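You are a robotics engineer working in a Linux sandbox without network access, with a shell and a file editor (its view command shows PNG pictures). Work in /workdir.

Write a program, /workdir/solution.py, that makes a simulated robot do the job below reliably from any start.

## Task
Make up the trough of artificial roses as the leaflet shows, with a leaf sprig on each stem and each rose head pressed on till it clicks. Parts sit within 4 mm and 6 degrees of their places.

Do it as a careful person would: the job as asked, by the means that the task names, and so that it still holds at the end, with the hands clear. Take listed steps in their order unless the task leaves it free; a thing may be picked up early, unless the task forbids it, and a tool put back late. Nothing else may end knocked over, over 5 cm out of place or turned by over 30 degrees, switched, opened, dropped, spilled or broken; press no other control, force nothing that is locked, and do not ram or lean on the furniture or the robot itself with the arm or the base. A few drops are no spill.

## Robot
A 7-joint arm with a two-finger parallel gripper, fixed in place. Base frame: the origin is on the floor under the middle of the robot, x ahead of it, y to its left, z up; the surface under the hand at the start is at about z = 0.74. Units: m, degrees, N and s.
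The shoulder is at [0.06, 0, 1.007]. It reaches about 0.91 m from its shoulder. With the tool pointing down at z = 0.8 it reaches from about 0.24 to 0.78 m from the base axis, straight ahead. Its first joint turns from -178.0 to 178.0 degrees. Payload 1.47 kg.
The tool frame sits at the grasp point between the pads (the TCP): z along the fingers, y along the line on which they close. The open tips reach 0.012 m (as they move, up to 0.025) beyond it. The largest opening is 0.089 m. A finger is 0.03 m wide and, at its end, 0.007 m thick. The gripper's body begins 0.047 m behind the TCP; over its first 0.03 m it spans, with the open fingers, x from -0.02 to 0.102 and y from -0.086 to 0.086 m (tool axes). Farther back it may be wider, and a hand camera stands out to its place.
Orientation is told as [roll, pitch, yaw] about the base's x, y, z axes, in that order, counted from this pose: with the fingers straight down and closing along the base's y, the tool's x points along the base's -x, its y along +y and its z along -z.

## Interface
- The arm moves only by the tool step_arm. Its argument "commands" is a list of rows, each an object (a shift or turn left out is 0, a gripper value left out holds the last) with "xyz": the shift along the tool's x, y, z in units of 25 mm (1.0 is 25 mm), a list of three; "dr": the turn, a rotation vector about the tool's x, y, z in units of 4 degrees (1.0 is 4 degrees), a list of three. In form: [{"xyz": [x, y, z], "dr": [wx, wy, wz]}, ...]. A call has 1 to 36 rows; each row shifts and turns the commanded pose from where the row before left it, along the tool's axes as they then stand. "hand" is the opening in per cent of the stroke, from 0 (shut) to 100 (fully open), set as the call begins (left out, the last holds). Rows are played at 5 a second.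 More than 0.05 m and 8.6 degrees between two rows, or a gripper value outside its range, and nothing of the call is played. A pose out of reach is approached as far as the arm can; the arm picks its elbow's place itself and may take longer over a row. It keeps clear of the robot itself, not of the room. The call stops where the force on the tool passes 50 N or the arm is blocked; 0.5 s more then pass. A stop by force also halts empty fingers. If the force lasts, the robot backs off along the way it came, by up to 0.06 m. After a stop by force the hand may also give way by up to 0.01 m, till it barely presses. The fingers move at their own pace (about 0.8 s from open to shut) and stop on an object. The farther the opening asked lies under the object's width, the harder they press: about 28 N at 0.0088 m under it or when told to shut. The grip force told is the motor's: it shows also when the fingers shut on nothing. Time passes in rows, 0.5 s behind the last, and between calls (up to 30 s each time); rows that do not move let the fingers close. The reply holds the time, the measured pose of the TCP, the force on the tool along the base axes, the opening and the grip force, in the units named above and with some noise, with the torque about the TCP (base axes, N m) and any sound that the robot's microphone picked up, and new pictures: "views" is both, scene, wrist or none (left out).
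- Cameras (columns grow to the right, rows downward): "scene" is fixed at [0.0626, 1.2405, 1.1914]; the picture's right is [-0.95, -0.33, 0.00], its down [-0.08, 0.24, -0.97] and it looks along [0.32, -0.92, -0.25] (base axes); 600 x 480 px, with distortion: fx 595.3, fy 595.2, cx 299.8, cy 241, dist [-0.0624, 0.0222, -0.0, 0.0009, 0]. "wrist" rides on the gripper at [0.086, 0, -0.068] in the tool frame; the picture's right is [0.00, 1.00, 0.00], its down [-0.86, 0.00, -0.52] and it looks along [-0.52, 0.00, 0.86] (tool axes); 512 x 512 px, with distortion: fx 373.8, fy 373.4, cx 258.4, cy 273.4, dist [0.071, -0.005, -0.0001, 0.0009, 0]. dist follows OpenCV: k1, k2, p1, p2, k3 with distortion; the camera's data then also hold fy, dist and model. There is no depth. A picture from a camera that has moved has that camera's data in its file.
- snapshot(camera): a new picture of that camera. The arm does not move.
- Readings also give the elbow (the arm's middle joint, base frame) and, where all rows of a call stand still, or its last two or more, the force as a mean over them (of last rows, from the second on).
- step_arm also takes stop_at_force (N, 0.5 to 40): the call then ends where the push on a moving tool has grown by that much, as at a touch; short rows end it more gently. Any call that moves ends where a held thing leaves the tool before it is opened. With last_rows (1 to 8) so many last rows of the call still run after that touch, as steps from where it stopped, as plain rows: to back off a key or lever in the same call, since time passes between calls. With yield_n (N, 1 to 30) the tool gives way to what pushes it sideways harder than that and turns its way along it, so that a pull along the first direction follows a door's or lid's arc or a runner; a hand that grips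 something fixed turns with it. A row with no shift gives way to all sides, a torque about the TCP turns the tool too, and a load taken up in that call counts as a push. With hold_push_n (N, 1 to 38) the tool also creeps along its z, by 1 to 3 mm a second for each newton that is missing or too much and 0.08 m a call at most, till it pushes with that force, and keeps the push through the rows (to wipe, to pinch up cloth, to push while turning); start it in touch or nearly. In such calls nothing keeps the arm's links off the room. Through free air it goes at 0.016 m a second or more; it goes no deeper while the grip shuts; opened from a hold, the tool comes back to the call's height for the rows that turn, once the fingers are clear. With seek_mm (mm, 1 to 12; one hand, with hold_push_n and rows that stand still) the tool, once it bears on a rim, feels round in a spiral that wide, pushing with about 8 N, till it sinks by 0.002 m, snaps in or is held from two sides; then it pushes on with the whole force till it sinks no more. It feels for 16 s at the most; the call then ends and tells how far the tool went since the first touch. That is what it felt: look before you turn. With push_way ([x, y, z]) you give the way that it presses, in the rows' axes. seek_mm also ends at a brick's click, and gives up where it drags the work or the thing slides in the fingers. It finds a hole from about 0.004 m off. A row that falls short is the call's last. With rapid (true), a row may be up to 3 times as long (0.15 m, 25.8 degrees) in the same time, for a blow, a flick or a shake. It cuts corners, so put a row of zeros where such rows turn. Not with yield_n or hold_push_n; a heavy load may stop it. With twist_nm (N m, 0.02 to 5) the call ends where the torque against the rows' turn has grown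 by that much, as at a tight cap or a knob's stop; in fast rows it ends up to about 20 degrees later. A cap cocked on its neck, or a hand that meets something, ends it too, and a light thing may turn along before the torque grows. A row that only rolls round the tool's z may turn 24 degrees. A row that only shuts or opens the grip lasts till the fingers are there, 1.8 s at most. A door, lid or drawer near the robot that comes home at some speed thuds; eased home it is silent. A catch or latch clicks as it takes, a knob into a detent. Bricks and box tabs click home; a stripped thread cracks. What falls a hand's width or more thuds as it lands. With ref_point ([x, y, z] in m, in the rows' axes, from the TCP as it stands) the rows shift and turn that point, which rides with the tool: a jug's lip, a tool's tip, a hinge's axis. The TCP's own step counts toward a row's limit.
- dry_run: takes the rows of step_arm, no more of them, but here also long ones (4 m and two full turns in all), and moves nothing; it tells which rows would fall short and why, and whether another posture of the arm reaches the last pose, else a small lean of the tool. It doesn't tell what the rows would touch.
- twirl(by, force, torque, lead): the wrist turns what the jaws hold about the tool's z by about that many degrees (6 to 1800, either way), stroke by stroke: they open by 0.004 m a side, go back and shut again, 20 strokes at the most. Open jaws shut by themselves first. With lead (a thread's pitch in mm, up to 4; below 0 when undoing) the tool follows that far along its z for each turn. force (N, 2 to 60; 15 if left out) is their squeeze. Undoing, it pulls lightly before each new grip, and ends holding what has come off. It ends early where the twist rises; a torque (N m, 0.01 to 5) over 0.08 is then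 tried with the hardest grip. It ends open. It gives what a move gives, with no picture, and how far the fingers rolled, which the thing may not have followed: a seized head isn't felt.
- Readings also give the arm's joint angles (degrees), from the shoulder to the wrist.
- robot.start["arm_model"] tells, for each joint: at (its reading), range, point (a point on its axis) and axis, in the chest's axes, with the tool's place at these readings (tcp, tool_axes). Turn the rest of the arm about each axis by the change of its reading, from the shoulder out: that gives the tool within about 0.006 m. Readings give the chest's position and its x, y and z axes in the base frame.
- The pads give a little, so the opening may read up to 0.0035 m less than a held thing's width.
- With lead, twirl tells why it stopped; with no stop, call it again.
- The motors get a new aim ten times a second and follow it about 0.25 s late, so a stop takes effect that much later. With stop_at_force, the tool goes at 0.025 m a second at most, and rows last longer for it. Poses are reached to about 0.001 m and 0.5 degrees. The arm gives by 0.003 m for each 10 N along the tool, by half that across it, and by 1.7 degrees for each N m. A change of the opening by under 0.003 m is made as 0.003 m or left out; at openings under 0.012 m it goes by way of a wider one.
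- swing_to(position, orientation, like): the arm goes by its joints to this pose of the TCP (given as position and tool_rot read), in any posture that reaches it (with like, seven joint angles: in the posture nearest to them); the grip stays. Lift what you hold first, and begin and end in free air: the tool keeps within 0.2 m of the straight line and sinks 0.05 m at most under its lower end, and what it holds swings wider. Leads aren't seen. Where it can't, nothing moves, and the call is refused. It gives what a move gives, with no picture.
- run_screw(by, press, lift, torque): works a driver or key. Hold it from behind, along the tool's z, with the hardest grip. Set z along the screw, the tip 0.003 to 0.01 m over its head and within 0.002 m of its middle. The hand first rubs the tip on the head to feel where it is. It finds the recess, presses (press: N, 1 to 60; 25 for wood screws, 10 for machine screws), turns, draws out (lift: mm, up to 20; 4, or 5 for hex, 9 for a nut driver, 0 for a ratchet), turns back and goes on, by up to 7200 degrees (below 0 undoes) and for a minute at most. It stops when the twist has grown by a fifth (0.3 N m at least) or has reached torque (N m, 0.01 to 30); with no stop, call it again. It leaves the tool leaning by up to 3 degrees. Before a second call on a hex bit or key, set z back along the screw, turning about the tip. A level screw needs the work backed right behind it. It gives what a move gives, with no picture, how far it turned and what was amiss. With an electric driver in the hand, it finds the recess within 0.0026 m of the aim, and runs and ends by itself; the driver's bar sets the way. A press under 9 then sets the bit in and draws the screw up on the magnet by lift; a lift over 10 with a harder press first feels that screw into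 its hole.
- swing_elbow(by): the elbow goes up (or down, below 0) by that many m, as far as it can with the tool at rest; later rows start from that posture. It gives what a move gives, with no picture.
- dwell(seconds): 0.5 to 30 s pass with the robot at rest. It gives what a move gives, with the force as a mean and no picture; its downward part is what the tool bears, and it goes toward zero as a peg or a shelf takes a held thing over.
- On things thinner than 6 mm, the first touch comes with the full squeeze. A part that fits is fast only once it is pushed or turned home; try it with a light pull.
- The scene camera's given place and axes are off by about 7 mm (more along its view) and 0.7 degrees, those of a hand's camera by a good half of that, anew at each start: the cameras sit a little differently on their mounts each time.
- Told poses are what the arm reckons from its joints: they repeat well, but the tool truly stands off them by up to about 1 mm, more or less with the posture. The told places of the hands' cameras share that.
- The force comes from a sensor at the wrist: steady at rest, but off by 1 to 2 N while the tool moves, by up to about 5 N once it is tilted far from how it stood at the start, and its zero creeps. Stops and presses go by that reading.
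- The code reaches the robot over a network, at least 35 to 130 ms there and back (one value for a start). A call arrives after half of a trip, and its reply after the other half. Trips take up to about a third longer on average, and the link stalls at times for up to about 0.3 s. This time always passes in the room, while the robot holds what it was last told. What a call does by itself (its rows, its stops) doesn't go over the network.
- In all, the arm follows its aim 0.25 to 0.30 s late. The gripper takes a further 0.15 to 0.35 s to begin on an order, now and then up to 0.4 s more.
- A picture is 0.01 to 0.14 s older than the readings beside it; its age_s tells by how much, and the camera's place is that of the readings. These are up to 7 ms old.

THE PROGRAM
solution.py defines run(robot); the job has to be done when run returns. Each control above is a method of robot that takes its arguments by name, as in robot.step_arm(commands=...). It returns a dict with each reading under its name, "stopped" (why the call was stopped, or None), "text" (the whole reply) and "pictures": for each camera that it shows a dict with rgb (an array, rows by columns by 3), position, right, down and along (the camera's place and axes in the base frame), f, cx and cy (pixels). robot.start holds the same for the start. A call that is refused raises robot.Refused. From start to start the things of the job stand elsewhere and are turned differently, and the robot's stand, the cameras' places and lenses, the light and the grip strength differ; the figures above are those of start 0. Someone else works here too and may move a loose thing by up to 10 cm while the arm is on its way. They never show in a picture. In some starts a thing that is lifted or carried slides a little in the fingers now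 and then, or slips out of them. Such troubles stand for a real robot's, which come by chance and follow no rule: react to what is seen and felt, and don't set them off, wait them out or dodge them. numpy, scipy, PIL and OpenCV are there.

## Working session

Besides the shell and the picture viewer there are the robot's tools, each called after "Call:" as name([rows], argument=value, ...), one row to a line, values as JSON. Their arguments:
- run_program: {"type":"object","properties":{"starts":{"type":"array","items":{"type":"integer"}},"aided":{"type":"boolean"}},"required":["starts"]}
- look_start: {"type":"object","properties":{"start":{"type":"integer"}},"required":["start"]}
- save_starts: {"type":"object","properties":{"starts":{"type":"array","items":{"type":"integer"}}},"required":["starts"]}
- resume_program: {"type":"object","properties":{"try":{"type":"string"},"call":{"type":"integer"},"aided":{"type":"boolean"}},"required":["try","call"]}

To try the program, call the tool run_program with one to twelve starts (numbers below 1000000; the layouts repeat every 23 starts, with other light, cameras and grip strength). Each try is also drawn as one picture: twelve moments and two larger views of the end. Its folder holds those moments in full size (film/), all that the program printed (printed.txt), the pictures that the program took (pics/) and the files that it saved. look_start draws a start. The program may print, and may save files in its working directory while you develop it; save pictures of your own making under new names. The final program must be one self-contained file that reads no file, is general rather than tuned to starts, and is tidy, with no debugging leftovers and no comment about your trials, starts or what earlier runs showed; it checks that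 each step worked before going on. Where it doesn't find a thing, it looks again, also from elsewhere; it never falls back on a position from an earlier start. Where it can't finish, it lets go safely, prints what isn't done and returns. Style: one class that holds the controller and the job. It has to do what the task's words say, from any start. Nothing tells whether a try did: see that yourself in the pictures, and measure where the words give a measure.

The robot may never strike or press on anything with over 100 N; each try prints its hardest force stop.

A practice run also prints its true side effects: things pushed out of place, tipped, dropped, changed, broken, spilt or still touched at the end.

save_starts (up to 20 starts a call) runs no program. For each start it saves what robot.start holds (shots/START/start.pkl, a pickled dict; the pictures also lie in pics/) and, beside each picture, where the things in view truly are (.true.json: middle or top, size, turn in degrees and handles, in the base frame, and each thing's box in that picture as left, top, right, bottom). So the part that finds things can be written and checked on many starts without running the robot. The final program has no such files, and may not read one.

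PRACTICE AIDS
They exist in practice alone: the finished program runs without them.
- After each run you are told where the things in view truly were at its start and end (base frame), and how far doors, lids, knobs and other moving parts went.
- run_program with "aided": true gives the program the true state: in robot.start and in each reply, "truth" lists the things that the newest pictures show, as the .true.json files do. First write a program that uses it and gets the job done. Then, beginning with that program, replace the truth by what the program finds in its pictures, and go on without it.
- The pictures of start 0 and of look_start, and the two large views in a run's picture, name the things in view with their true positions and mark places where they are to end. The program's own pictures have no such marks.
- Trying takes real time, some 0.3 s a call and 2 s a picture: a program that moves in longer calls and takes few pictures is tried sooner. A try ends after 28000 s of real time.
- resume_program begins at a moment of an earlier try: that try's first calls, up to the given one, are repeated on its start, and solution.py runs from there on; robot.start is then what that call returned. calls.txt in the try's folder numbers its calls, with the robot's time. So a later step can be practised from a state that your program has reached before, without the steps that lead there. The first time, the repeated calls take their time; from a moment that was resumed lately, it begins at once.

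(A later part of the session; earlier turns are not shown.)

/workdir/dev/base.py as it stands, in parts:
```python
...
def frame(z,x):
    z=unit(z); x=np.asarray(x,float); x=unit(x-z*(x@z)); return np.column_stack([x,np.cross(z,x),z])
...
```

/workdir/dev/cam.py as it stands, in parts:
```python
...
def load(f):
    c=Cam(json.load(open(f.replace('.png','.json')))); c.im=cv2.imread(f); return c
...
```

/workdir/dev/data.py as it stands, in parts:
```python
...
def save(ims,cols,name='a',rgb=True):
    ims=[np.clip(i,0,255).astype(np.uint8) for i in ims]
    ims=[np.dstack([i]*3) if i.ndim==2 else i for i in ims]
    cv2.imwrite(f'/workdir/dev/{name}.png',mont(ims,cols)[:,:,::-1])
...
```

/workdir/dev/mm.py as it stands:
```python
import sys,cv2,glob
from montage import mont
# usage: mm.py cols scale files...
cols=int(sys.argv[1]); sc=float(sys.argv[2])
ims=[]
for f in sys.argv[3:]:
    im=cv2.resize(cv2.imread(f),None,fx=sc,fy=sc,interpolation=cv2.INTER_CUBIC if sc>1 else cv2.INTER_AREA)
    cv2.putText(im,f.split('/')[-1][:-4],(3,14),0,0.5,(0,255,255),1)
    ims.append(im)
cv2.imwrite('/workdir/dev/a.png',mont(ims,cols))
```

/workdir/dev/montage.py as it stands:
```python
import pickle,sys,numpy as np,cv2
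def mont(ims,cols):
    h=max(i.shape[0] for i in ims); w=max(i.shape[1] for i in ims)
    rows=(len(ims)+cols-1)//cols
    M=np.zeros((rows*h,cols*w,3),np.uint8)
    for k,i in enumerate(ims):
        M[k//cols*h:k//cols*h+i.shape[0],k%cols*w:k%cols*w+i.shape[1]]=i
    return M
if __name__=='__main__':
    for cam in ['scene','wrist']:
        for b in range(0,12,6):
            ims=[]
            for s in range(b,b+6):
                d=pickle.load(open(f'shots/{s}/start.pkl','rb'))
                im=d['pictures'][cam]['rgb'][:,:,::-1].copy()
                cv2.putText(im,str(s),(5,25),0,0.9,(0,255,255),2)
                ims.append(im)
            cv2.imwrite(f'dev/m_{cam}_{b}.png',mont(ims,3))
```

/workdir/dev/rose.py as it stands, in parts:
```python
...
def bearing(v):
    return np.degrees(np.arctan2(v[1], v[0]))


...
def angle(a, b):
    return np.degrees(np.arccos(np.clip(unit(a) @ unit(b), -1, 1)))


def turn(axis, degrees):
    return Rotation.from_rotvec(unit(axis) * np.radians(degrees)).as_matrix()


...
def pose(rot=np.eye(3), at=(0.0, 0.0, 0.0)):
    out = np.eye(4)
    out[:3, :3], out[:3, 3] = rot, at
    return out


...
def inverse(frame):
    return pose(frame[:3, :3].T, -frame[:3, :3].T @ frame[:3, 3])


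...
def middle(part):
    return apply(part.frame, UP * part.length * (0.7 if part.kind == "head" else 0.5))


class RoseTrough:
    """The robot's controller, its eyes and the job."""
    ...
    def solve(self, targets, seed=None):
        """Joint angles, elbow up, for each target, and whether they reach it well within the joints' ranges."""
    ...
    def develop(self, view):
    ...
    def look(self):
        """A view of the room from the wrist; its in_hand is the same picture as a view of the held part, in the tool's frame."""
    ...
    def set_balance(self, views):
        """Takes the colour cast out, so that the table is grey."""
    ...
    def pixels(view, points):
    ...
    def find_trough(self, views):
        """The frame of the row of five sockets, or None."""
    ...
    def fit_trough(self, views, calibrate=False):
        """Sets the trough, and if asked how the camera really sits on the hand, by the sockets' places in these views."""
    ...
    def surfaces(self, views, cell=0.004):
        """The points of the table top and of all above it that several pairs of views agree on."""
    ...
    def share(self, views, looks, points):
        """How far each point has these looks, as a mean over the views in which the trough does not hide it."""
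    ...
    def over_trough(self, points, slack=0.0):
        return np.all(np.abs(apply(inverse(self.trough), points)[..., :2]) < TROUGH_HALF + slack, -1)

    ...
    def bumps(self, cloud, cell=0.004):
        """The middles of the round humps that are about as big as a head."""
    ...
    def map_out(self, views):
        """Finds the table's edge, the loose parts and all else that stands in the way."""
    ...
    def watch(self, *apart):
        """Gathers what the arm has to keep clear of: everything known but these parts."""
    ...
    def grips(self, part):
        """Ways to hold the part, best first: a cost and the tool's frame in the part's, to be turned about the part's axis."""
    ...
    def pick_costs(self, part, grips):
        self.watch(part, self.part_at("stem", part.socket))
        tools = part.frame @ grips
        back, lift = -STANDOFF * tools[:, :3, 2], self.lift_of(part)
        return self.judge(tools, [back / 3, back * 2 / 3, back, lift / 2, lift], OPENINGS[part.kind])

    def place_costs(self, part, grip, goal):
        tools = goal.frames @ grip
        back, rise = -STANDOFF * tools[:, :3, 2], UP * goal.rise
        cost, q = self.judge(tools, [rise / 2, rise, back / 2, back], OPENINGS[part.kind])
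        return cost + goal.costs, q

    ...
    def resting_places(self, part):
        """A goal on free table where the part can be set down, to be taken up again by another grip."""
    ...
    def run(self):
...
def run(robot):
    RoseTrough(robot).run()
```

Call:
run_program(starts=[1,6,20,7], aided=true)

```text
start 1: the program ran to its end; ended at 2196 s after 1869 calls; force stops 0; side effects: none; picture: runs/014_start1/film.png
truly, at the start (base frame, m): white flower trough middle [0.356, 0.382, 0.777], turned -152.0 degrees; short stem middle [0.085, 0.558, 0.814], turned -45.0 degrees; leaf sprig middle [0.402, 0.15, 0.754], turned 144.0 degrees; medium stem middle [0.128, 0.6, 0.826], turned -45.0 degrees; leaf sprig middle [0.414, 0.229, 0.764], turned -45.0 degrees; long stem middle [0.214, 0.685, 0.839], turned -45.0 degrees; leaf sprig middle [0.479, 0.24, 0.756], turned -36.0 degrees; medium stem middle [0.171, 0.643, 0.826], turned -45.0 degrees; leaf sprig middle [0.359, 0.105, 0.75], turned -47.0 degrees; short stem middle [0.041, 0.515, 0.813], turned -45.0 degrees; leaf sprig middle [0.515, 0.33, 0.764], turned 161.0 degrees; white rose head middle [-0.059, 0.514, 0.762], turned -66.0 degrees; pink rose head middle [0.161, 0.487, 0.762], turned -85.0 degrees; purple rose head middle [0.1, 0.402, 0.762], turned -136.0 degrees; pink rose head middle [0.229, 0.788, 0.762], turned -71.0 degrees; white rose head middle [0.258, 0.644, 0.762], turned -141.0 degrees
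truly, at the end (base frame, m): white flower trough middle [0.356, 0.382, 0.777], turned -152.0 degrees; short stem middle [0.232, 0.316, 0.841], turned -79.0 degrees; leaf sprig middle [0.232, 0.316, 0.861], turned 118.0 degrees; medium stem middle [0.294, 0.349, 0.854], turned -76.0 degrees; leaf sprig middle [0.294, 0.349, 0.886], turned -62.0 degrees; long stem middle [0.356, 0.382, 0.866], turned -69.0 degrees; leaf sprig middle [0.418, 0.415, 0.886], turned 118.0 degrees; medium stem middle [0.418, 0.415, 0.854], turned -77.0 degrees; leaf sprig middle [0.479, 0.447, 0.861], turned -61.0 degrees; short stem middle [0.479, 0.448, 0.841], turned -93.0 degrees; leaf sprig middle [0.356, 0.382, 0.911], turned 119.0 degrees; white rose head middle [0.232, 0.316, 0.919], turned -112.0 degrees; pink rose head middle [0.418, 0.415, 0.944], turned -116.0 degrees; purple rose head middle [0.357, 0.382, 0.969], turned -168.0 degrees; pink rose head middle [0.229, 0.788, 0.762], turned -71.0 degrees; white rose head middle [0.479, 0.447, 0.919], turned -173.0 degrees
setback: no short stem is in sight
setback: no short stem is in sight
setback: the short stem does not go on
setback: stopped in row 10: the force on the tool changed by as much as was asked; the commanded pose now lies on the row's line, as far along as the tool got
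setback: no white head is in sight
setback: the pink head can't be gripped where it lies
setback: the pink head can't be gripped where it lies
setback: the pink head can't be gripped where it lies
setback: the pink head can't be gripped where it lies
setback: the pink head can't be gripped where it lies
setback: the pink head can't be gripped where it lies
setback: the pink head can't be gripped where it lies
setback: the pink head can't be gripped where it lies
setback: the pink head can't be gripped where it lies
setback: the pink head can't be gripped where it lies
setback: the pink head can't be gripped where it lies
setback: the pink head can't be gripped where it lies
setback: the pink head can't be gripped where it lies
setback: the pink head can't be gripped where it lies
not done: the pink head at socket 4

start 6: the program ran to its end; ended at 907 s after 788 calls; force stops 0; side effects: none; picture: runs/014_start6/film.png
truly, at the start (base frame, m): white flower trough middle [0.271, 0.379, 0.777], turned 96.0 degrees; short stem middle [0.162, 0.57, 0.814], turned -45.0 degrees; leaf sprig middle [0.363, 0.087, 0.751], turned -80.0 degrees; medium stem middle [0.205, 0.613, 0.826], turned -45.0 degrees; leaf sprig middle [0.521, 0.153, 0.75], turned 32.0 degrees; long stem middle [0.291, 0.697, 0.839], turned -45.0 degrees; leaf sprig middle [0.505, 0.433, 0.75], turned 155.0 degrees; medium stem middle [0.248, 0.655, 0.826], turned -45.0 degrees; leaf sprig middle [0.524, 0.276, 0.764], turned 165.0 degrees; short stem middle [0.117, 0.528, 0.813], turned -45.0 degrees; leaf sprig middle [0.569, 0.347, 0.75], turned 143.0 degrees; white rose head middle [0.2, 0.718, 0.776], turned -43.0 degrees; pink rose head middle [0.013, 0.572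, 0.762], turned -62.0 degrees; purple rose head middle [0.119, 0.63, 0.776], turned 37.0 degrees; pink rose head middle [0.27, 0.801, 0.756], turned -50.0 degrees; white rose head middle [0.16, 0.674, 0.776], turned 117.0 degrees
truly, at the end (base frame, m): white flower trough middle [0.271, 0.379, 0.777], turned 96.0 degrees; short stem middle [0.257, 0.518, 0.841], turned -72.0 degrees; leaf sprig middle [0.272, 0.379, 0.911], turned 6.0 degrees; medium stem middle [0.264, 0.448, 0.854], turned -73.0 degrees; leaf sprig middle [0.256, 0.518, 0.861], turned 5.0 degrees; long stem middle [0.272, 0.379, 0.866], turned -54.0 degrees; leaf sprig middle [0.287, 0.239, 0.861], turned -174.0 degrees; medium stem middle [0.279, 0.309, 0.854], turned -69.0 degrees; leaf sprig middle [0.264, 0.448, 0.886], turned -174.0 degrees; short stem middle [0.286, 0.239, 0.841], turned -84.0 degrees; leaf sprig middle [0.279, 0.308, 0.886], turned -174.0 degrees; white rose head middle [0.287, 0.239, 0.919], turned -97.0 degrees; pink rose head middle [0.264, 0.448, 0.944], turned -86.0 degrees; purple rose head middle [0.272, 0.379, 0.969], turned 14.0 degrees; pink rose head middle [0.279, 0.309, 0.944], turned -113.0 degrees; white rose head middle [0.257, 0.518, 0.919], turned 108.0 degrees
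the trough is made up

start 20: the program ran to its end; ended at 1878 s after 1477 calls; force stops 0; side effects: none; picture: runs/014_start20/film.png
truly, at the start (base frame, m): white flower trough middle [0.587, 0.137, 0.777], turned -93.0 degrees; short stem middle [0.489, 0.393, 0.814], turned -91.0 degrees; leaf sprig middle [0.464, 0.112, 0.75], turned 129.0 degrees; medium stem middle [0.549, 0.392, 0.826], turned -91.0 degrees; leaf sprig middle [0.547, -0.147, 0.75], turned 161.0 degrees; long stem middle [0.669, 0.39, 0.839], turned -91.0 degrees; leaf sprig middle [0.42, 0.014, 0.75], turned 132.0 degrees; medium stem middle [0.609, 0.391, 0.826], turned -91.0 degrees; leaf sprig middle [0.708, 0.197, 0.75], turned -153.0 degrees; short stem middle [0.427, 0.395, 0.813], turned -91.0 degrees; leaf sprig middle [0.797, -0.102, 0.75], turned 92.0 degrees; white rose head middle [0.487, 0.232, 0.762], turned 39.0 degrees; pink rose head middle [0.385, 0.474, 0.762], turned -139.0 degrees; purple rose head middle [0.413, 0.21, 0.762], turned -146.0 degrees; pink rose head middle [0.691, 0.315, 0.762], turned 14.0 degrees; white rose head middle [0.432, 0.315, 0.762], turned 119.0 degrees
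truly, at the end (base frame, m): white flower trough middle [0.587, 0.137, 0.777], turned -93.0 degrees; short stem middle [0.58, -0.003, 0.841], turned -139.0 degrees; leaf sprig middle [0.58, -0.003, 0.861], turned 179.0 degrees; medium stem middle [0.583, 0.067, 0.854], turned -138.0 degrees; leaf sprig middle [0.583, 0.067, 0.886], turned 179.0 degrees; long stem middle [0.587, 0.137, 0.866], turned -118.0 degrees; leaf sprig middle [0.593, 0.276, 0.861], turned 177.0 degrees; medium stem middle [0.59, 0.207, 0.854], turned -124.0 degrees; leaf sprig middle [0.59, 0.207, 0.886], turned 177.0 degrees; short stem middle [0.593, 0.277, 0.841], turned -110.0 degrees; leaf sprig middle [0.587, 0.137, 0.911], turned -4.0 degrees; white rose head middle [0.58, -0.003, 0.919], turned -17.0 degrees; pink rose head middle [0.59, 0.207, 0.944], turned -171.0 degrees; purple rose head middle [0.587, 0.136, 0.969], turned -154.0 degrees; pink rose head middle [0.583, 0.067, 0.944], turned -3.0 degrees; white rose head middle [0.593, 0.276, 0.919], turned 102.0 degrees
setback: the leaf sprig can't be gripped where it lies
setback: the leaf sprig can't be gripped where it lies
setback: the leaf sprig can't be gripped where it lies
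setback: the leaf sprig can't be gripped where it lies
setback: the leaf sprig can't be gripped where it lies
setback: the leaf sprig can't be gripped where it lies
setback: the leaf sprig can't be gripped where it lies
setback: the leaf sprig can't be gripped where it lies
setback: the leaf sprig can't be gripped where it lies
setback: the leaf sprig can't be gripped where it lies
setback: the leaf sprig can't be gripped where it lies
setback: the leaf sprig can't be gripped where it lies
the trough is made up

start 7: the program ran to its end; ended at 916 s after 812 calls; force stops 0; side effects: none; picture: runs/014_start7/film.png
truly, at the start (base frame, m): white flower trough middle [0.351, 0.449, 0.777], turned -45.0 degrees; short stem middle [0.174, 0.577, 0.814], turned -44.0 degrees; leaf sprig middle [0.379, 0.197, 0.75], turned -131.0 degrees; medium stem middle [0.216, 0.62, 0.826], turned -44.0 degrees; leaf sprig middle [0.628, 0.213, 0.75], turned 113.0 degrees; long stem middle [0.299, 0.706, 0.839], turned -44.0 degrees; leaf sprig middle [0.325, 0.247, 0.75], turned 44.0 degrees; medium stem middle [0.257, 0.663, 0.826], turned -44.0 degrees; leaf sprig middle [0.6, 0.348, 0.764], turned 158.0 degrees; short stem middle [0.13, 0.533, 0.813], turned -44.0 degrees; leaf sprig middle [0.426, 0.568, 0.75], turned -120.0 degrees; white rose head middle [0.24, 0.361, 0.762], turned 8.0 degrees; pink rose head middle [0.147, 0.455, 0.762], turned -137.0 degrees; purple rose head middle [0.108, 0.609, 0.776], turned 37.0 degrees; pink rose head middle [0.296, 0.795, 0.762], turned 150.0 degrees; white rose head middle [0.148, 0.653, 0.776], turned 117.0 degrees
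truly, at the end (base frame, m): white flower trough middle [0.351, 0.449, 0.777], turned -45.0 degrees; short stem middle [0.45, 0.35, 0.841], turned -78.0 degrees; leaf sprig middle [0.449, 0.349, 0.861], turned -136.0 degrees; medium stem middle [0.4, 0.399, 0.854], turned -72.0 degrees; leaf sprig middle [0.301, 0.498, 0.886], turned -137.0 degrees; long stem middle [0.35, 0.448, 0.867], turned -59.0 degrees; leaf sprig middle [0.251, 0.548, 0.861], turned 44.0 degrees; medium stem middle [0.301, 0.498, 0.854], turned -59.0 degrees; leaf sprig middle [0.351, 0.447, 0.911], turned -136.0 degrees; short stem middle [0.252, 0.548, 0.841], turned -54.0 degrees; leaf sprig middle [0.4, 0.399, 0.886], turned -134.0 degrees; white rose head middle [0.45, 0.349, 0.919], turned -22.0 degrees; pink rose head middle [0.4, 0.399, 0.944], turned -167.0 degrees; purple rose head middle [0.35, 0.446, 0.969], turned 7.0 degrees; pink rose head middle [0.302, 0.498, 0.944], turned 150.0 degrees; white rose head middle [0.252, 0.548, 0.919], turned 103.0 degrees
the trough is made up
```

```bash
cd /workdir/runs; cut -c1-150 014_start1/log.txt | grep -v "held b\|atgrasp\|step_arm stopped" | awk '/PLAN short stem socket 4/||p{p=1;print}' | head -24; echo; grep -h " press" 014_*/log.txt | cut -c1-190 | sed -n '1,20p' | awk 'NR%3==1'; grep -E "MAP|PRINT" 014_start1/log.txt | cut -c1-220 | head -14
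```

```text
217 242s PLAN short stem socket 4 [0.084 0.558 0.813] cost 0.0 theta 0 0s
226 265s  examine 4 short stem b0.98 err[-0.7 -0.8 -0.8] tilt1.8/2
247 288s  slide short 29.8 F [-0.5  0.   0.5]
252 294s  slide short 31.2 F [-0.2 -0.2  0.6]
257 300s  slide short 28.8 F [-0.3 -0.1  0.2]
262 306s  slide short 31.5 F [-0.6 -0.2  0.8]
267 312s  slide short 30.3 F [-0.5  0.   0.1]
272 318s  slide short 31.1 F [-0.6 -0.2  1.1]
277 324s  slide short 31.1 F [-0.6 -0.1  1. ]
282 330s  slide short 26.9 F [-0.4 -0.2  0.2]
287 336s  slide short 26.7 F [-0.5 -0.2  0.4]
292 342s  slide short 29.5 F [-0.3 -0.3  0.7]
296 348s  slide short 29.3 F [-0.8  0.1  1. ]
301 354s  slide short 29.5 F [-0.3  0.1  0.9]
306 360s  slide short 29.3 F [-0.4 -0.1  1.3]
311 366s  slide short 30.1 F [-0.2 -0.1  0.7]
316 372s  slide short 25.0 F [-0.3  0.2  0.3]
321 378s  slide short 29.5 F [-0.1  0.2  0.6]
326 385s  slide short 25.6 F [-0.5 -0.1  1.1]
330 390s  slide short 27.0 F [-0.4  0.   0.9]
335 396s  slide short 27.0 F [-0.6 -0.1  0.9]
340 402s  slide short 28.7 F [-0.4 -0.1  1.5]
345 408s  slide short 27.2 F [-0.2  0.2  0.8]
346 410s PRINT setback: the short stem does not go on  @thread<place<advance<attempt

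939 1100s  press True [0.4 -0.8 -0.1] F [-1.1 -0.7 18.4] 49.6/3 49.5/4 49.4/7 49.3/8 49.3/9 49.4/10 49.3/13 49.3/14 49.2/15 49.1/16 48.9/17 48.3/18
1523 1778s  press True [-0.0 0.4 0.6] F [-0.8 -0.2 17. ] 92.9/3 93.0/6 92.9/7 92.9/9 92.6/10 92.3/11 92.2/14 92.1/15 92.0/16 91.4/17
999 1258s  press True [0.9 0.7 0.9] F [-1.  -0.3 17.5] 75.9/2 75.8/3 75.9/6 75.6/7 75.6/8 75.5/9 75.4/12 75.3/13 75.3/14 75.2/16 74.4/18
553 644s  press True [0.5 0.2 1.7] F [ 0.  -0.9 16.6] 44.3/2 44.2/4 44.1/6 44.0/8 43.9/9 43.9/10 43.9/12 44.0/13 43.9/14 43.9/16 42.8/17
716 835s  press True [-2.4 0.5 -1.2] F [-0.6  0.3 16.9] 63.5/5 62.9/7 62.6/10 61.9/12 61.4/15 60.7/17
630 720s  press True [0.8 -0.3 0.2] F [ 0.9 -1.1 18.9] 51.2/2 51.0/4 50.9/7 50.8/8 50.4/9 50.4/10 50.2/12 50.1/14 50.0/15 49.9/16 49.8/17 49.3/19
793 900s  press True [0.7 -0.8 0.5] F [ 0.6 -0.9 16.9] 93.5/2 93.2/5 93.1/7 93.1/8 92.9/9 92.8/10 92.7/13 92.7/14 92.6/15 92.5/17 91.9/17
68 67s MAP 21 loose 13 [('pink head', [0.23, 0.79, 0.75], 0.86, 179)] cam [-3.0 -1.3 -2.1] trough [354.6 382.7 810.8]
111 132s PRINT setback: no short stem is in sight  @choose<choose<fetch<advance<attempt
171 183s MAP 29 loose 13 [('pink head', [0.23, 0.79, 0.75], 0.87, 178)] cam [-3.0 -1.3 -2.1] trough [354.5 382.6 810.6]
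171 183s PRINT setback: no short stem is in sight  @choose<choose<fetch<advance<attempt
217 242s MAP 21 loose 13 [('pink head', [0.23, 0.79, 0.76], 0.92, 178)] cam [-3.0 -1.3 -2.1] trough [354.4 382.5 810.4]
346 410s PRINT setback: the short stem does not go on  @thread<place<advance<attempt
402 466s MAP 27 loose 9 [('pink head', [0.23, 0.79, 0.75], 0.87, 178)] cam [-3.0 -1.3 -2.1] trough [354.5 382.7 810.5]
584 677s PRINT setback: stopped in row 10: the force on the tool changed by as much as was asked; the commanded pose now lies on the row's line, as far along as the tool got  @go<line<take<fetch<advance<attempt
629 714s MAP 21 loose 9 [('pink head', [0.23, 0.79, 0.75], 0.92, 179)] cam [-3.0 -1.3 -2.1] trough [354.5 382.5 810.6]
950 1108s PRINT setback: no white head is in sight  @choose<choose<fetch<advance<attempt
1010 1161s MAP 29 loose 4 [('pink head', [0.23, 0.79, 0.76], 0.87, 178)] cam [-3.0 -1.3 -2.1] trough [354.8 382.6 811.0]
1115 1281s PRINT setback: the pink head can't be gripped where it lies  @choose<choose<fetch<advance<attempt
1158 1331s MAP 21 loose 2 [('pink head', [0.23, 0.79, 0.76], 0.95, 178)] cam [-3.0 -1.3 -2.1] trough [354.7 382.6 810.6]
1158 1331s PRINT setback: the pink head can't be gripped where it lies  @choose<choose<fetch<advance<attempt
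```

```bash
cd /workdir/runs; awk '$1>=217 && $1<=262 || $1>=402 && $1<=425 || $1>=570 && $1<=586' 014_start1/log.txt | grep -v "step_arm stopped" | cut -c1-130; cd ../dev; python mm.py 3 1 ../runs/014_start1/o02[234]*_stem.jpg ../runs/014_start1/o058*.jpg;  ls ../runs/014_start1/pics | wc -l
```

```text
217 242s MAP 21 loose 13 [('pink head', [0.23, 0.79, 0.76], 0.92, 178)] cam [-3.0 -1.3 -2.1] trough [354.4 382.5 810.4]
217 242s PLAN short stem socket 4 [0.084 0.558 0.813] cost 0.0 theta 0 0s
226 265s  examine 4 short stem b0.98 err[-0.7 -0.8 -0.8] tilt1.8/2
230 271s  atgrasp b0.95 [0.2 -0.4 0.3] err[-0.5 -1.4 -0.5] tilt1.8/2
232 272s  held b0.70 w5.7 shift [0.2 0.3 0.2] 0.1deg err[-0.7 0.1 1.1] tilt1.7/2
234 275s  held b0.99 w5.7 shift [-0.4 0.1 0.1] 0.1deg err[-0.4 0.1 0.8] tilt1.7/2
242 282s  held b1.00 w5.7 shift [-1.5 0.1 3.2] 0.4deg err[-1.4 -0.1 3.6] tilt0.3/0
244 284s  held b1.00 w5.7 shift [0.5 -0.0 -0.1] 0.3deg err[-1.1 -0.1 4.2] tilt0.1/0
247 288s  slide short 29.8 F [-0.5  0.   0.5]
249 290s  held b1.00 w5.7 shift [-1.2 0.0 -0.1] 0.6deg err[-2.0 -0.3 3.7] tilt0.7/1
252 294s  slide short 31.2 F [-0.2 -0.2  0.6]
254 296s  held b1.00 w5.7 shift [-0.2 -0.0 0.2] 0.1deg err[-2.1 -0.4 3.8] tilt0.2/0
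257 300s  slide short 28.8 F [-0.3 -0.1  0.2]
259 302s  held b0.99 w5.7 shift [-0.5 0.1 -0.4] 0.2deg err[-1.6 -0.3 3.1] tilt0.2/0
262 306s  slide short 31.5 F [-0.6 -0.2  0.8]
402 466s MAP 27 loose 9 [('pink head', [0.23, 0.79, 0.75], 0.87, 178)] cam [-3.0 -1.3 -2.1] trough [354.5 382.7 810.5]
412 487s  held b0.95 w5.7 shift [-1.4 -0.1 -0.1] 0.6deg err[-5.0 0.5 7.8] tilt0.3/1
414 488s  held b0.94 w5.7 shift [-0.1 0.1 0.5] 0.1deg err[-4.8 0.8 7.3] tilt0.3/1
417 494s  slide short 27.1 F [-0.5  0.1  0.5]
419 496s  held b1.00 w5.7 shift [-0.9 -0.1 -0.2] 0.4deg err[-5.0 0.7 7.6] tilt0.4/1
422 500s  slide short 27.5 F [-0.2  0.4  0.7]
424 502s  held b1.00 w5.7 shift [-0.4 -0.0 0.0] 0.2deg err[-5.0 0.4 8.0] tilt0.3/2
572 660s CHECK True long stem 2 b0.95 off [-0.8 0.4 2.3] err[-0.6 0.6 2.4] tilt0.2/0 
572 660s PLAN leaf sprig socket 0 [0.414 0.23  0.764] cost 2.9 theta 0 6s
582 673s  examine 4 leaf sprig b0.98 err[-0.1 0.7 1.2] tilt0.6/0 yaw-0.1
584 677s PRINT setback: stopped in row 10: the force on the tool changed by as much as was asked; the commanded pose now lies on t
1540
```

View /workdir/dev/a.png

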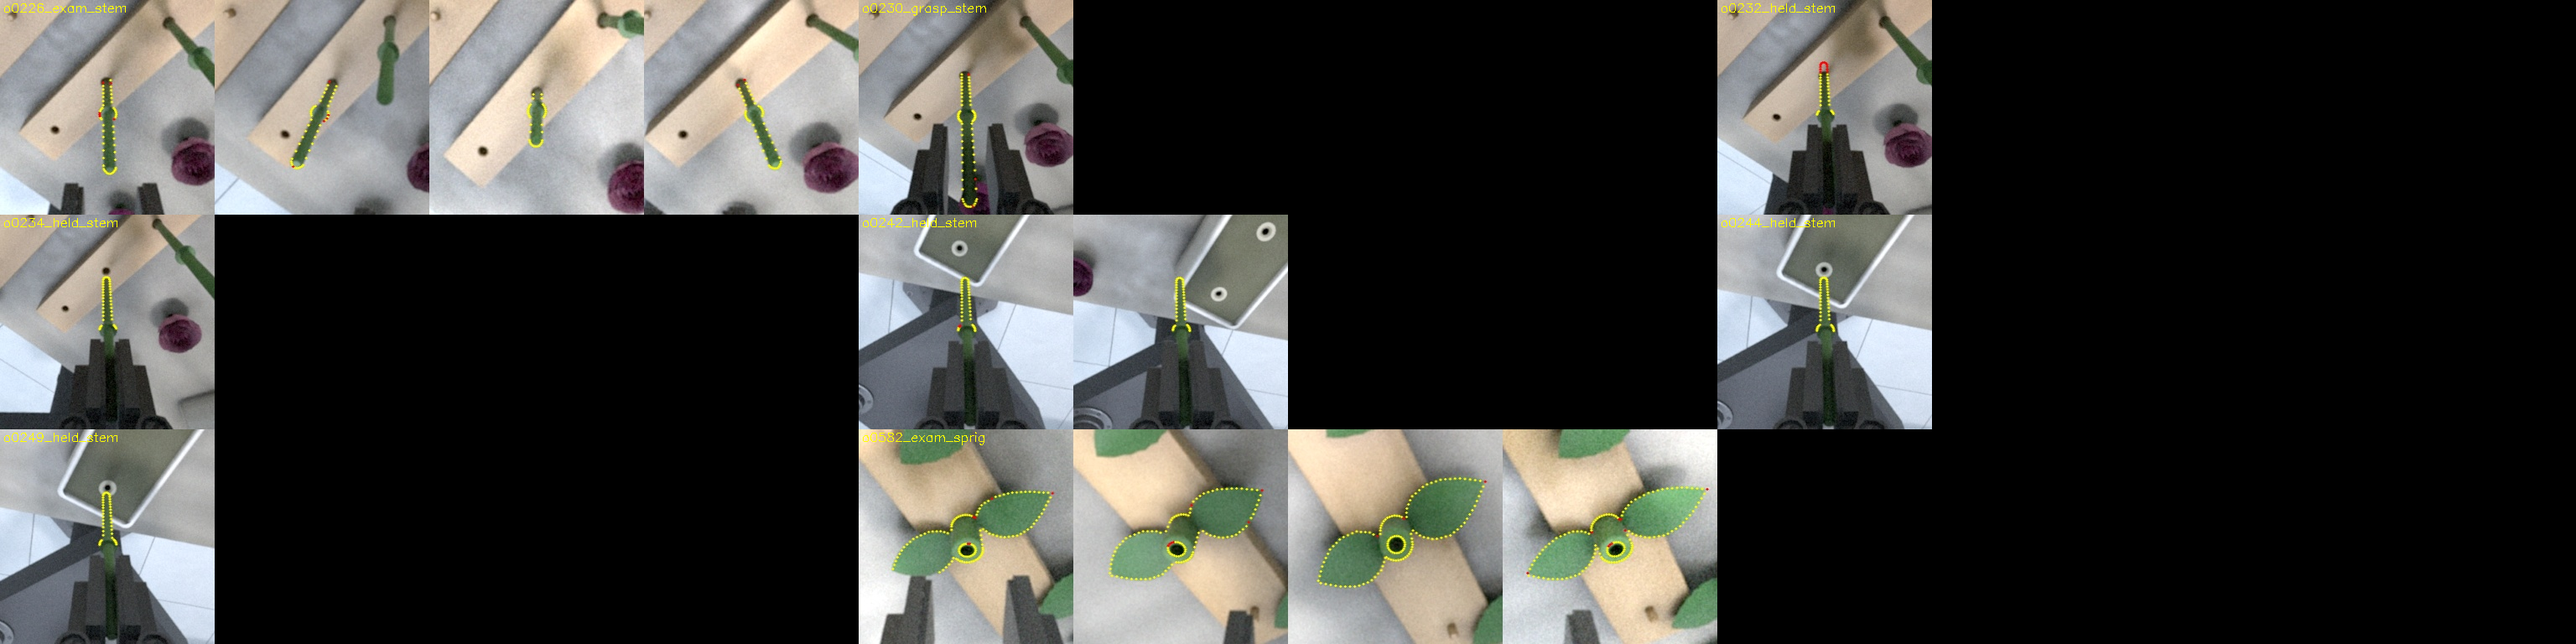

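```bash
cd /workdir/runs; df -h /workdir | tail -1; du -sh 014_start1; ls 014_start1/pics | sed -n '1,6p'; cat 014_start1/pics/$(ls 014_start1/pics | grep json | sed -n 5p) | tr -d ' \n' | cut -c1-500; echo; grep "^584" 014_start1/log.txt | cut -c1-130; sed -n '583,586p' 014_start1/calls.txt | cut -c1-200; grep -E "MAP|PRINT|SETD|PLAN leaf" 014_start20/log.txt | cut -c1-120 | sed -n '5,9p;28,40p'
```

```text
/dev/vda        252G  3.2G   78G   4% /
307M	014_start1
000_scene.json
000_scene.png
000_wrist.json
000_wrist.png
003_scene.json
003_scene.png
{"position":[0.5659,0.3573,1.2005],"right":[0.5778,-0.8162,0.0003],"down":[-0.8162,-0.5778,0.0049],"along":[-0.0038,-0.003,-1.0],"f":373.8,"cx":258.4,"cy":273.4,"fy":373.4,"dist":[0.071,-0.005,-0.0001,0.0009,0],"model":"radial","age_s":0.114}

584 677s     step_arm stopped in row 10: the force on the tool changed by as much as was ask [-0.3, -0.2, 1.3]
584 677s PRINT setback: stopped in row 10: the force on the tool changed by as much as was asked; the commanded pose now lies on t
583 674.4 s step_arm
584 677.3 s step_arm
585 678.5 s step_arm
586 680.5 s step_arm
427 513s PLAN leaf sprig socket 3 [ 0.547 -0.146  0.751] cost 3.8 theta 0 8s
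470 567s PRINT setback: the leaf sprig can't be gripped where it lies  @choose<choose<fetch<advance<attempt
525 632s MAP 27 loose 6 [] cam [4.1 0.1 -2.8] trough [587.2 137.5 810.8]
525 632s PRINT setback: the leaf sprig can't be gripped where it lies  @choose<choose<fetch<advance<attempt
571 698s MAP 21 loose 6 [] cam [4.1 0.1 -2.8] trough [587.1 137.4 811.0]
1285 1622s PRINT setback: the leaf sprig can't be gripped where it lies  @choose<choose<fetch<advance<attempt
1331 1690s MAP 21 loose 2 [] cam [4.1 0.1 -2.8] trough [587.2 137.4 811.0]
1331 1690s PLAN leaf sprig socket None [ 0.798 -0.101  0.751] cost 20.1 theta 50 12s
1352 1736s SETDOWN leaf sprig
1368 1761s PLAN leaf sprig socket 2 [ 0.428 -0.162  0.751] cost 2.8 theta 0 1s
1477 1878s PRINT the trough is made up 
```

```bash
cd /workdir/dev && cat > replay.py <<'EOF'
import json,glob,os,pickle,numpy as np,cv2,time,sys
from rose import *
from data import save,overlay
class Fake:
    def __init__(s,start): s.start=start
    def snapshot(s,camera): return {'pictures':{'wrist':s.pic}}
def pics(run,a,b):
    out=[]
    for f in sorted(glob.glob(f'/workdir/runs/{run}/pics/*_wrist.json')):
        n=int(os.path.basename(f).split('_')[0])
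        if a<=n<=b:
            d=json.load(open(f)); d['rgb']=cv2.imread(f[:-4]+'png')[:,:,::-1].copy(); d['n']=n; out.append(d)
    return sorted(out,key=lambda d:d['n'])
def job(run):
    s=int(run.split('start')[1]); return RoseTrough(Fake(pickle.load(open(f'/workdir/shots/{s%23}/start.pkl','rb'))))
def views(j,run,a,b,width=.07):
    V=[]; j.width=width
    for p in pics(run,a,b):
        j.robot.pic=p; v=j.look(); v.n=p['n']; V.append(v)
    return V
def first(run,end,n=21):
    j=job(run); V=views(j,run,1,end); j.set_balance(V); j.trough=j.find_trough(V[-n-6:-6]); j.fit_trough(V,calibrate=True)
    return j,[v for v in V if abs(v.told[2,3]-1.2)<.01][-n:]
def state(run,n):
    f=sorted(glob.glob(f'/workdir/runs/{run}/s{n:04d}*.pkl'))[0]
    j=RoseTrough.__new__(RoseTrough); d=pickle.load(open(f,'rb')); V=d.pop('views',None); vars(j).update(d); j.watch()
    if V:
        for v in V: j.develop(v)
    return j,V
EOF
cat > /tmp/t1.py <<'EOF'
import sys; sys.path.insert(0,'/workdir/dev')
from replay import *
j,V=first('014_start1',68); print(len(V),j.camera_error[:3,3],j.trough[:3,3])
C=j.surfaces(V); pickle.dump((vars(j)|{'robot':None},V,C),open('/tmp/r1.pkl','wb'))
j.surfaces=lambda v:C
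o1,o2=j.stem_along,j.head_about
def sa(v,b):
    p=o1(v,b); print('stem',len(v),b[:3,3].round(3),b[:3,0].round(2),p.name,middle(p).round(3),'%.2f'%p.borne); return p
def ha(v,c):
    p=o2(v,c); print('head',len(v),c.round(3),p and (p.name,middle(p).round(3),'%.2f'%p.borne)); return p
j.stem_along,j.head_about=sa,ha
j.map_out(V); print(len(j.loose))
EOF
python /tmp/t1.py; python mm.py 4 0.8 ../runs/014_start1/pics/58[0-9]_wrist.png ../runs/014_start1/pics/0[1-3]?_wrist.png 2>&1 | tail -1
```

```text
21 [-0.00363133 -0.00164694 -0.00249796] [0.35456076 0.38291344 0.81104459]
stem 7 [0.085 0.558 0.84 ] [0.02 0.   1.  ] short stem [0.083 0.558 0.814] 0.86
stem 9 [0.171 0.644 0.864] [0.03 0.   1.  ] medium stem [0.169 0.643 0.826] 0.95
stem 6 [0.211 0.687 0.852] [0.02 0.02 1.  ] long stem [0.212 0.686 0.838] 0.98
stem 7 [0.127 0.602 0.846] [0.03 0.05 1.  ] medium stem [0.126 0.601 0.826] 0.95
stem 6 [0.36  0.106 0.746] [ 0.71 -0.71  0.06] short stem [0.362 0.106 0.743] 0.23
stem 4 [0.403 0.248 0.796] [ 0.46 -0.22  0.86] short stem [0.412 0.244 0.809] 0.36
stem 9 [0.524 0.329 0.762] [ 0.84 -0.29 -0.45] short stem [0.51  0.334 0.762] 0.30
stem 6 [0.42  0.228 0.764] [ 0.69 -0.37  0.62] short stem [0.408 0.233 0.751] 0.39
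stem 9 [0.51  0.333 0.77 ] [ 0.78 -0.36 -0.5 ] short stem [0.519 0.329 0.758] 0.28
stem 5 [0.373 0.104 0.778] [ 0.4  -0.11  0.91] short stem [0.361 0.105 0.749] 0.24
stem 6 [0.401 0.155 0.764] [ 0.86 -0.51  0.  ] short stem [0.399 0.155 0.764] 0.22
stem 6 [0.419 0.141 0.772] [ 0.47 -0.16  0.87] short stem [0.403 0.149 0.749] 0.32
stem 8 [0.48  0.238 0.76 ] [ 0.74 -0.53 -0.42] long stem [0.479 0.237 0.761] 0.19
head 6 [0.104 0.396 0.767] ('purple head', array([0.099, 0.402, 0.77 ]), '0.97')
head 8 [0.16  0.476 0.771] ('pink head', array([0.159, 0.488, 0.771]), '0.99')
head 7 [0.224 0.788 0.763] ('pink head', array([0.227, 0.788, 0.755]), '0.85')
head 11 [0.256 0.64  0.775] ('white head', array([0.256, 0.645, 0.772]), '0.86')
head 6 [0.396 0.152 0.751] None
head 7 [0.524 0.092 0.763] None
head 4 [ 0.568 -0.02   0.747] None
head 7 [0.636 0.232 0.799] None
13
```

```bash
cd /workdir/dev; grep -E "PLAN (short|medium|long|white)" ../runs/014_start1/log.txt | cut -c1-100; cat > /tmp/t2.py <<'EOF'
import sys; sys.path.insert(0,'/workdir/dev')
from replay import *
d,V,C=pickle.load(open('/tmp/r1.pkl','rb')); j=RoseTrough.__new__(RoseTrough); vars(j).update(d)
print([ (round(bearing(v.frame[:3,3]-j.shoulder)),round(np.hypot(*(v.frame[:3,3]-j.shoulder)[:2]),2)) for v in V])
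ims=[]
for v in V[-6:]:
    im=v.rgb.copy()
    for p in ([.041,.515,.84],[-.059,.514,.77]): cv2.circle(im,tuple(j.pixels(v,p).astype(int)),25,(255,0,0),1)
    ims.append(im)
save(ims,3)
EOF
python /tmp/t2.py
```

```text
68 67s PLAN short stem socket 0 [0.04  0.515 0.814] cost 0.0 theta 0 0s
217 242s PLAN short stem socket 4 [0.084 0.558 0.813] cost 0.0 theta 0 0s
438 518s PLAN medium stem socket 1 [0.169 0.643 0.826] cost 0.0 theta 0 0s
480 564s PLAN medium stem socket 3 [0.127 0.6   0.826] cost 0.0 theta 0 0s
521 606s PLAN long stem socket 2 [0.212 0.685 0.839] cost 1.0 theta 10 0s
898 1057s PLAN white head socket 0 [0.256 0.644 0.772] cost 1.0 theta 0 0s
1010 1161s PLAN white head socket 4 [-0.06   0.514  0.77 ] cost 0.5 theta 0 0s
[(7, np.float64(0.48)), (7, np.float64(0.58)), (7, np.float64(0.68)), (22, np.float64(0.68)), (22, np.float64(0.58)), (22, np.float64(0.48)), (37, np.float64(0.48)), (37, np.float64(0.58)), (37, np.float64(0.68)), (52, np.float64(0.68)), (52, np.float64(0.58)), (52, np.float64(0.48)), (67, np.float64(0.48)), (67, np.float64(0.58)), (67, np.float64(0.68)), (82, np.float64(0.68)), (82, np.float64(0.58)), (82, np.float64(0.48)), (97, np.float64(0.48)), (97, np.float64(0.58)), (97, np.float64(0.68))]
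```

View /workdir/dev/a.png

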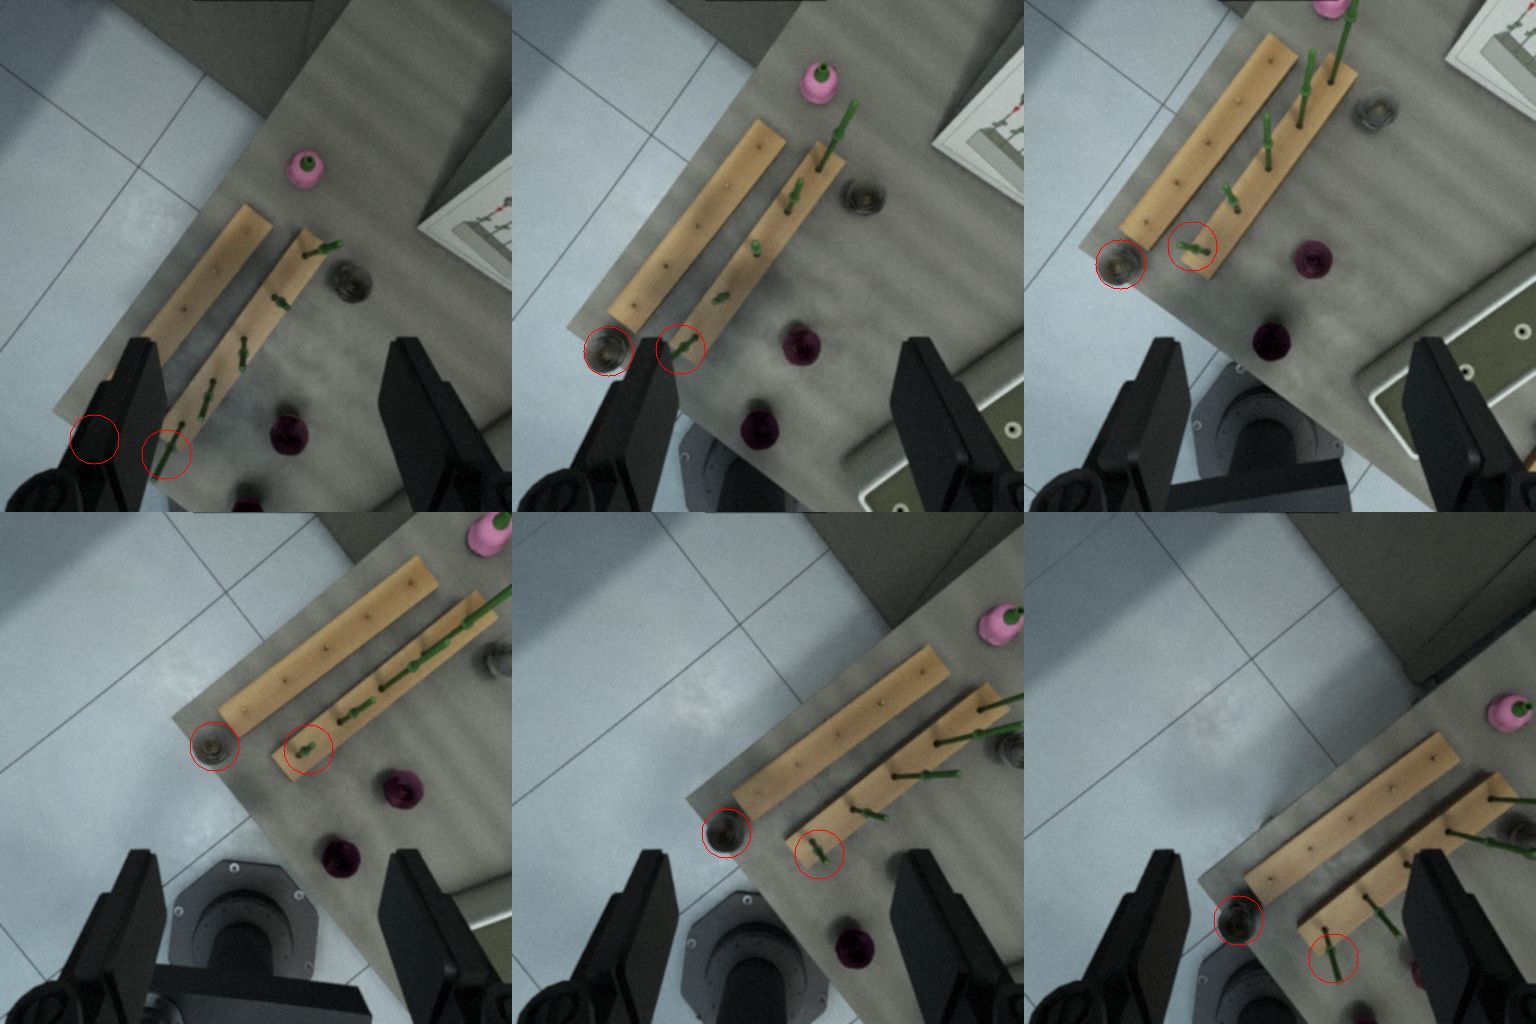

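```bash
cd /workdir/dev; cat > /tmp/t2.py <<'EOF'
import sys; sys.path.insert(0,'/workdir/dev')
from replay import *
d,V,C=pickle.load(open('/tmp/r1.pkl','rb')); j=RoseTrough.__new__(RoseTrough); vars(j).update(d)
print(j.balance)
ims=[]
for v in V[-6:]:
    u=j.pixels(v,[.0,.52,.8]).astype(int); u=np.clip(u,64,448)
    c=lambda im:cv2.resize(im[u[1]-64:u[1]+64,u[0]-64:u[0]+64].astype(np.float32),None,fx=2,fy=2,interpolation=cv2.INTER_NEAREST)
    ims.append((c(v.colour*2),c(v.plant*255)))
save([a for a,b in ims]+[b for a,b in ims],6)
for p in ([.041,.515],[.085,.558],[.128,.6]):
    z=np.arange(.775,.88,.01); best=max(((j.share(V,'plant',np.c_[np.full(11,p[0]+a)+(z-.81)*.03,np.full(11,p[1]+b),z]) ) for a in np.arange(-.004,.004,.001) for b in np.arange(-.003,.003,.001)),key=sum); print(best.round(2))
B=j.bumps(C[~j.over_trough(C,.006)]); print(B.round(3)[:,:2].tolist())
near=C[np.linalg.norm(C[:,:2]-[-.059,.514],axis=1)<.03]; print(len(near),np.percentile(near[:,2],[10,50,90]))
EOF
python /tmp/t2.py
```

```text
[0.9942882 0.9692298 1.037674 ]
[0.37 0.6  0.76 0.94 0.96 0.96 0.96 0.94 0.91 0.9  0.73]
[0.19 0.54 0.69 0.86 0.95 0.96 0.96 0.96 0.95 0.94 0.96]
[0.41 0.6  0.77 0.82 0.89 0.95 0.96 0.96 0.96 0.96 0.96]
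[[0.104, 0.396], [0.16, 0.476], [0.224, 0.788], [0.256, 0.64], [0.388, 0.724], [0.396, 0.152], [0.496, 0.648], [0.524, 0.092], [0.544, 0.604], [0.568, -0.02], [0.604, 0.556], [0.636, 0.232], [0.648, 0.508], [0.684, 0.468], [0.808, 0.316], [0.844, 0.268], [0.88, 0.208]]
69 [0.736 0.768 0.78 ]
```

View /workdir/dev/a.png

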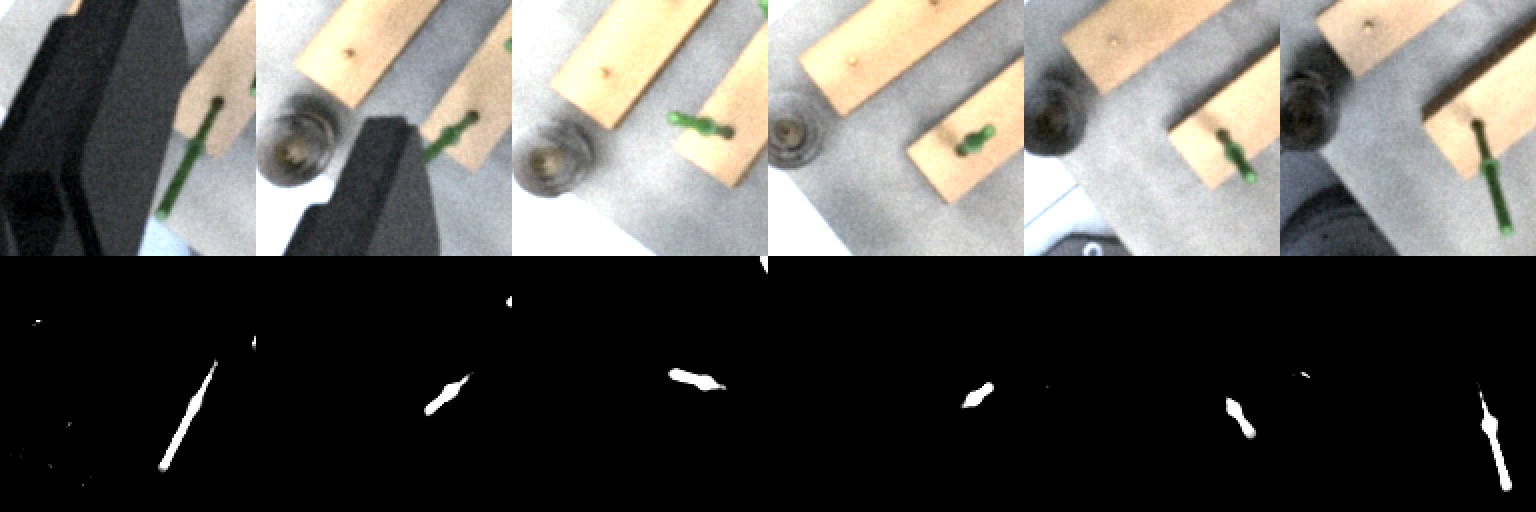

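```bash
cd /workdir/dev; grep -E "PLAN leaf" ../runs/014_start1/log.txt | cut -c1-100; cat > /tmp/t3.py <<'EOF'
import sys; sys.path.insert(0,'/workdir/dev')
from replay import *
d,V,C=pickle.load(open('/tmp/r1.pkl','rb')); j=RoseTrough.__new__(RoseTrough); vars(j).update(d)
j.surfaces=lambda v:C; j.map_out(V)
h=[p for p in j.loose if p.kind=='head' and p.frame[2,2]<0][0]; print(middle(h))
j.loose=[h]
spins=np.array([pose(turn(UP,a)) for a in range(0,360,15)])
g=j.resting_places(h); print('places',len(g.frames),np.unique(g.frames[:,:2,3].round(1),axis=0).tolist())
for cost,grip in j.grips(h):
    if angle(grip[:3,2],-UP)<70: continue
    pk,q=j.pick_costs(h,spins@grip); j.watch(h); pl=j.place_costs(h,grip,g)[0]
    qq,ok=j.solve(h.frame@spins@grip)
    if np.isfinite(pk.min()) or np.isfinite(pl.min()) or ok.any(): print('%.1f th%.0f side%d x%.0f'%(cost,angle(grip[:3,2],-UP),np.sign(grip[2,0]),1000*inverse(grip)[0,3]),'ik',ok.sum(),'pick %.1f place %.1f'%(pk.min(),pl.min()))
EOF
python /tmp/t3.py | awk 'NR<=2 || NR%2==1' | head -40
```

```text
572 660s PLAN leaf sprig socket 0 [0.414 0.23  0.764] cost 2.9 theta 0 6s
629 714s PLAN leaf sprig socket 0 [0.358 0.106 0.75 ] cost 3.3 theta 0 12s
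679 796s PLAN leaf sprig socket 4 [0.401 0.151 0.753] cost 3.5 theta 0 9s
726 852s PLAN leaf sprig socket 1 [0.478 0.241 0.756] cost 4.0 theta 0 8s
769 909s PLAN leaf sprig socket 3 [0.413 0.23  0.764] cost 4.5 theta 0 6s
811 959s PLAN leaf sprig socket 2 [0.514 0.331 0.763] cost 6.0 theta 10 4s
[0.22672191 0.78848069 0.75508392]
places 108 [[0.1, 0.4], [0.2, 0.3], [0.2, 0.4], [0.3, 0.2], [0.3, 0.3]]
5.0 th75 side-1 x35 ik 2 pick inf place 9.1
5.5 th75 side-1 x35 ik 3 pick inf place 8.7
6.0 th75 side-1 x43 ik 2 pick inf place 8.8
6.0 th90 side-1 x36 ik 5 pick inf place 10.6
6.3 th75 side1 x-43 ik 2 pick inf place 8.7
6.5 th90 side-1 x36 ik 6 pick inf place 8.6
7.0 th90 side-1 x44 ik 6 pick inf place 8.6
7.0 th105 side-1 x35 ik 7 pick inf place inf
7.3 th90 side1 x-44 ik 4 pick inf place 9.0
7.5 th105 side-1 x35 ik 7 pick inf place 10.8
8.0 th105 side-1 x43 ik 7 pick inf place 11.1
8.0 th120 side-1 x31 ik 7 pick inf place inf
8.3 th105 side1 x-43 ik 6 pick inf place 9.7
8.5 th120 side-1 x31 ik 7 pick inf place inf
8.8 th120 side1 x-31 ik 6 pick inf place 11.1
9.0 th120 side-1 x39 ik 7 pick inf place inf
9.2 th130 side-1 x28 ik 7 pick inf place inf
9.3 th120 side1 x-39 ik 6 pick inf place 9.8
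9.5 th130 side1 x-28 ik 7 pick inf place inf
9.7 th130 side-1 x36 ik 7 pick inf place inf
9.8 th140 side-1 x23 ik 7 pick inf place inf
10.0 th130 side1 x-36 ik 7 pick inf place 15.5
10.1 th140 side1 x-23 ik 7 pick inf place inf
10.3 th140 side-1 x31 ik 7 pick inf place inf
10.5 th150 side-1 x18 ik 5 pick inf place inf
10.6 th140 side1 x-31 ik 7 pick inf place inf
11.0 th150 side-1 x26 ik 6 pick inf place inf
11.3 th150 side1 x-10 ik 4 pick 4.5 place inf
```

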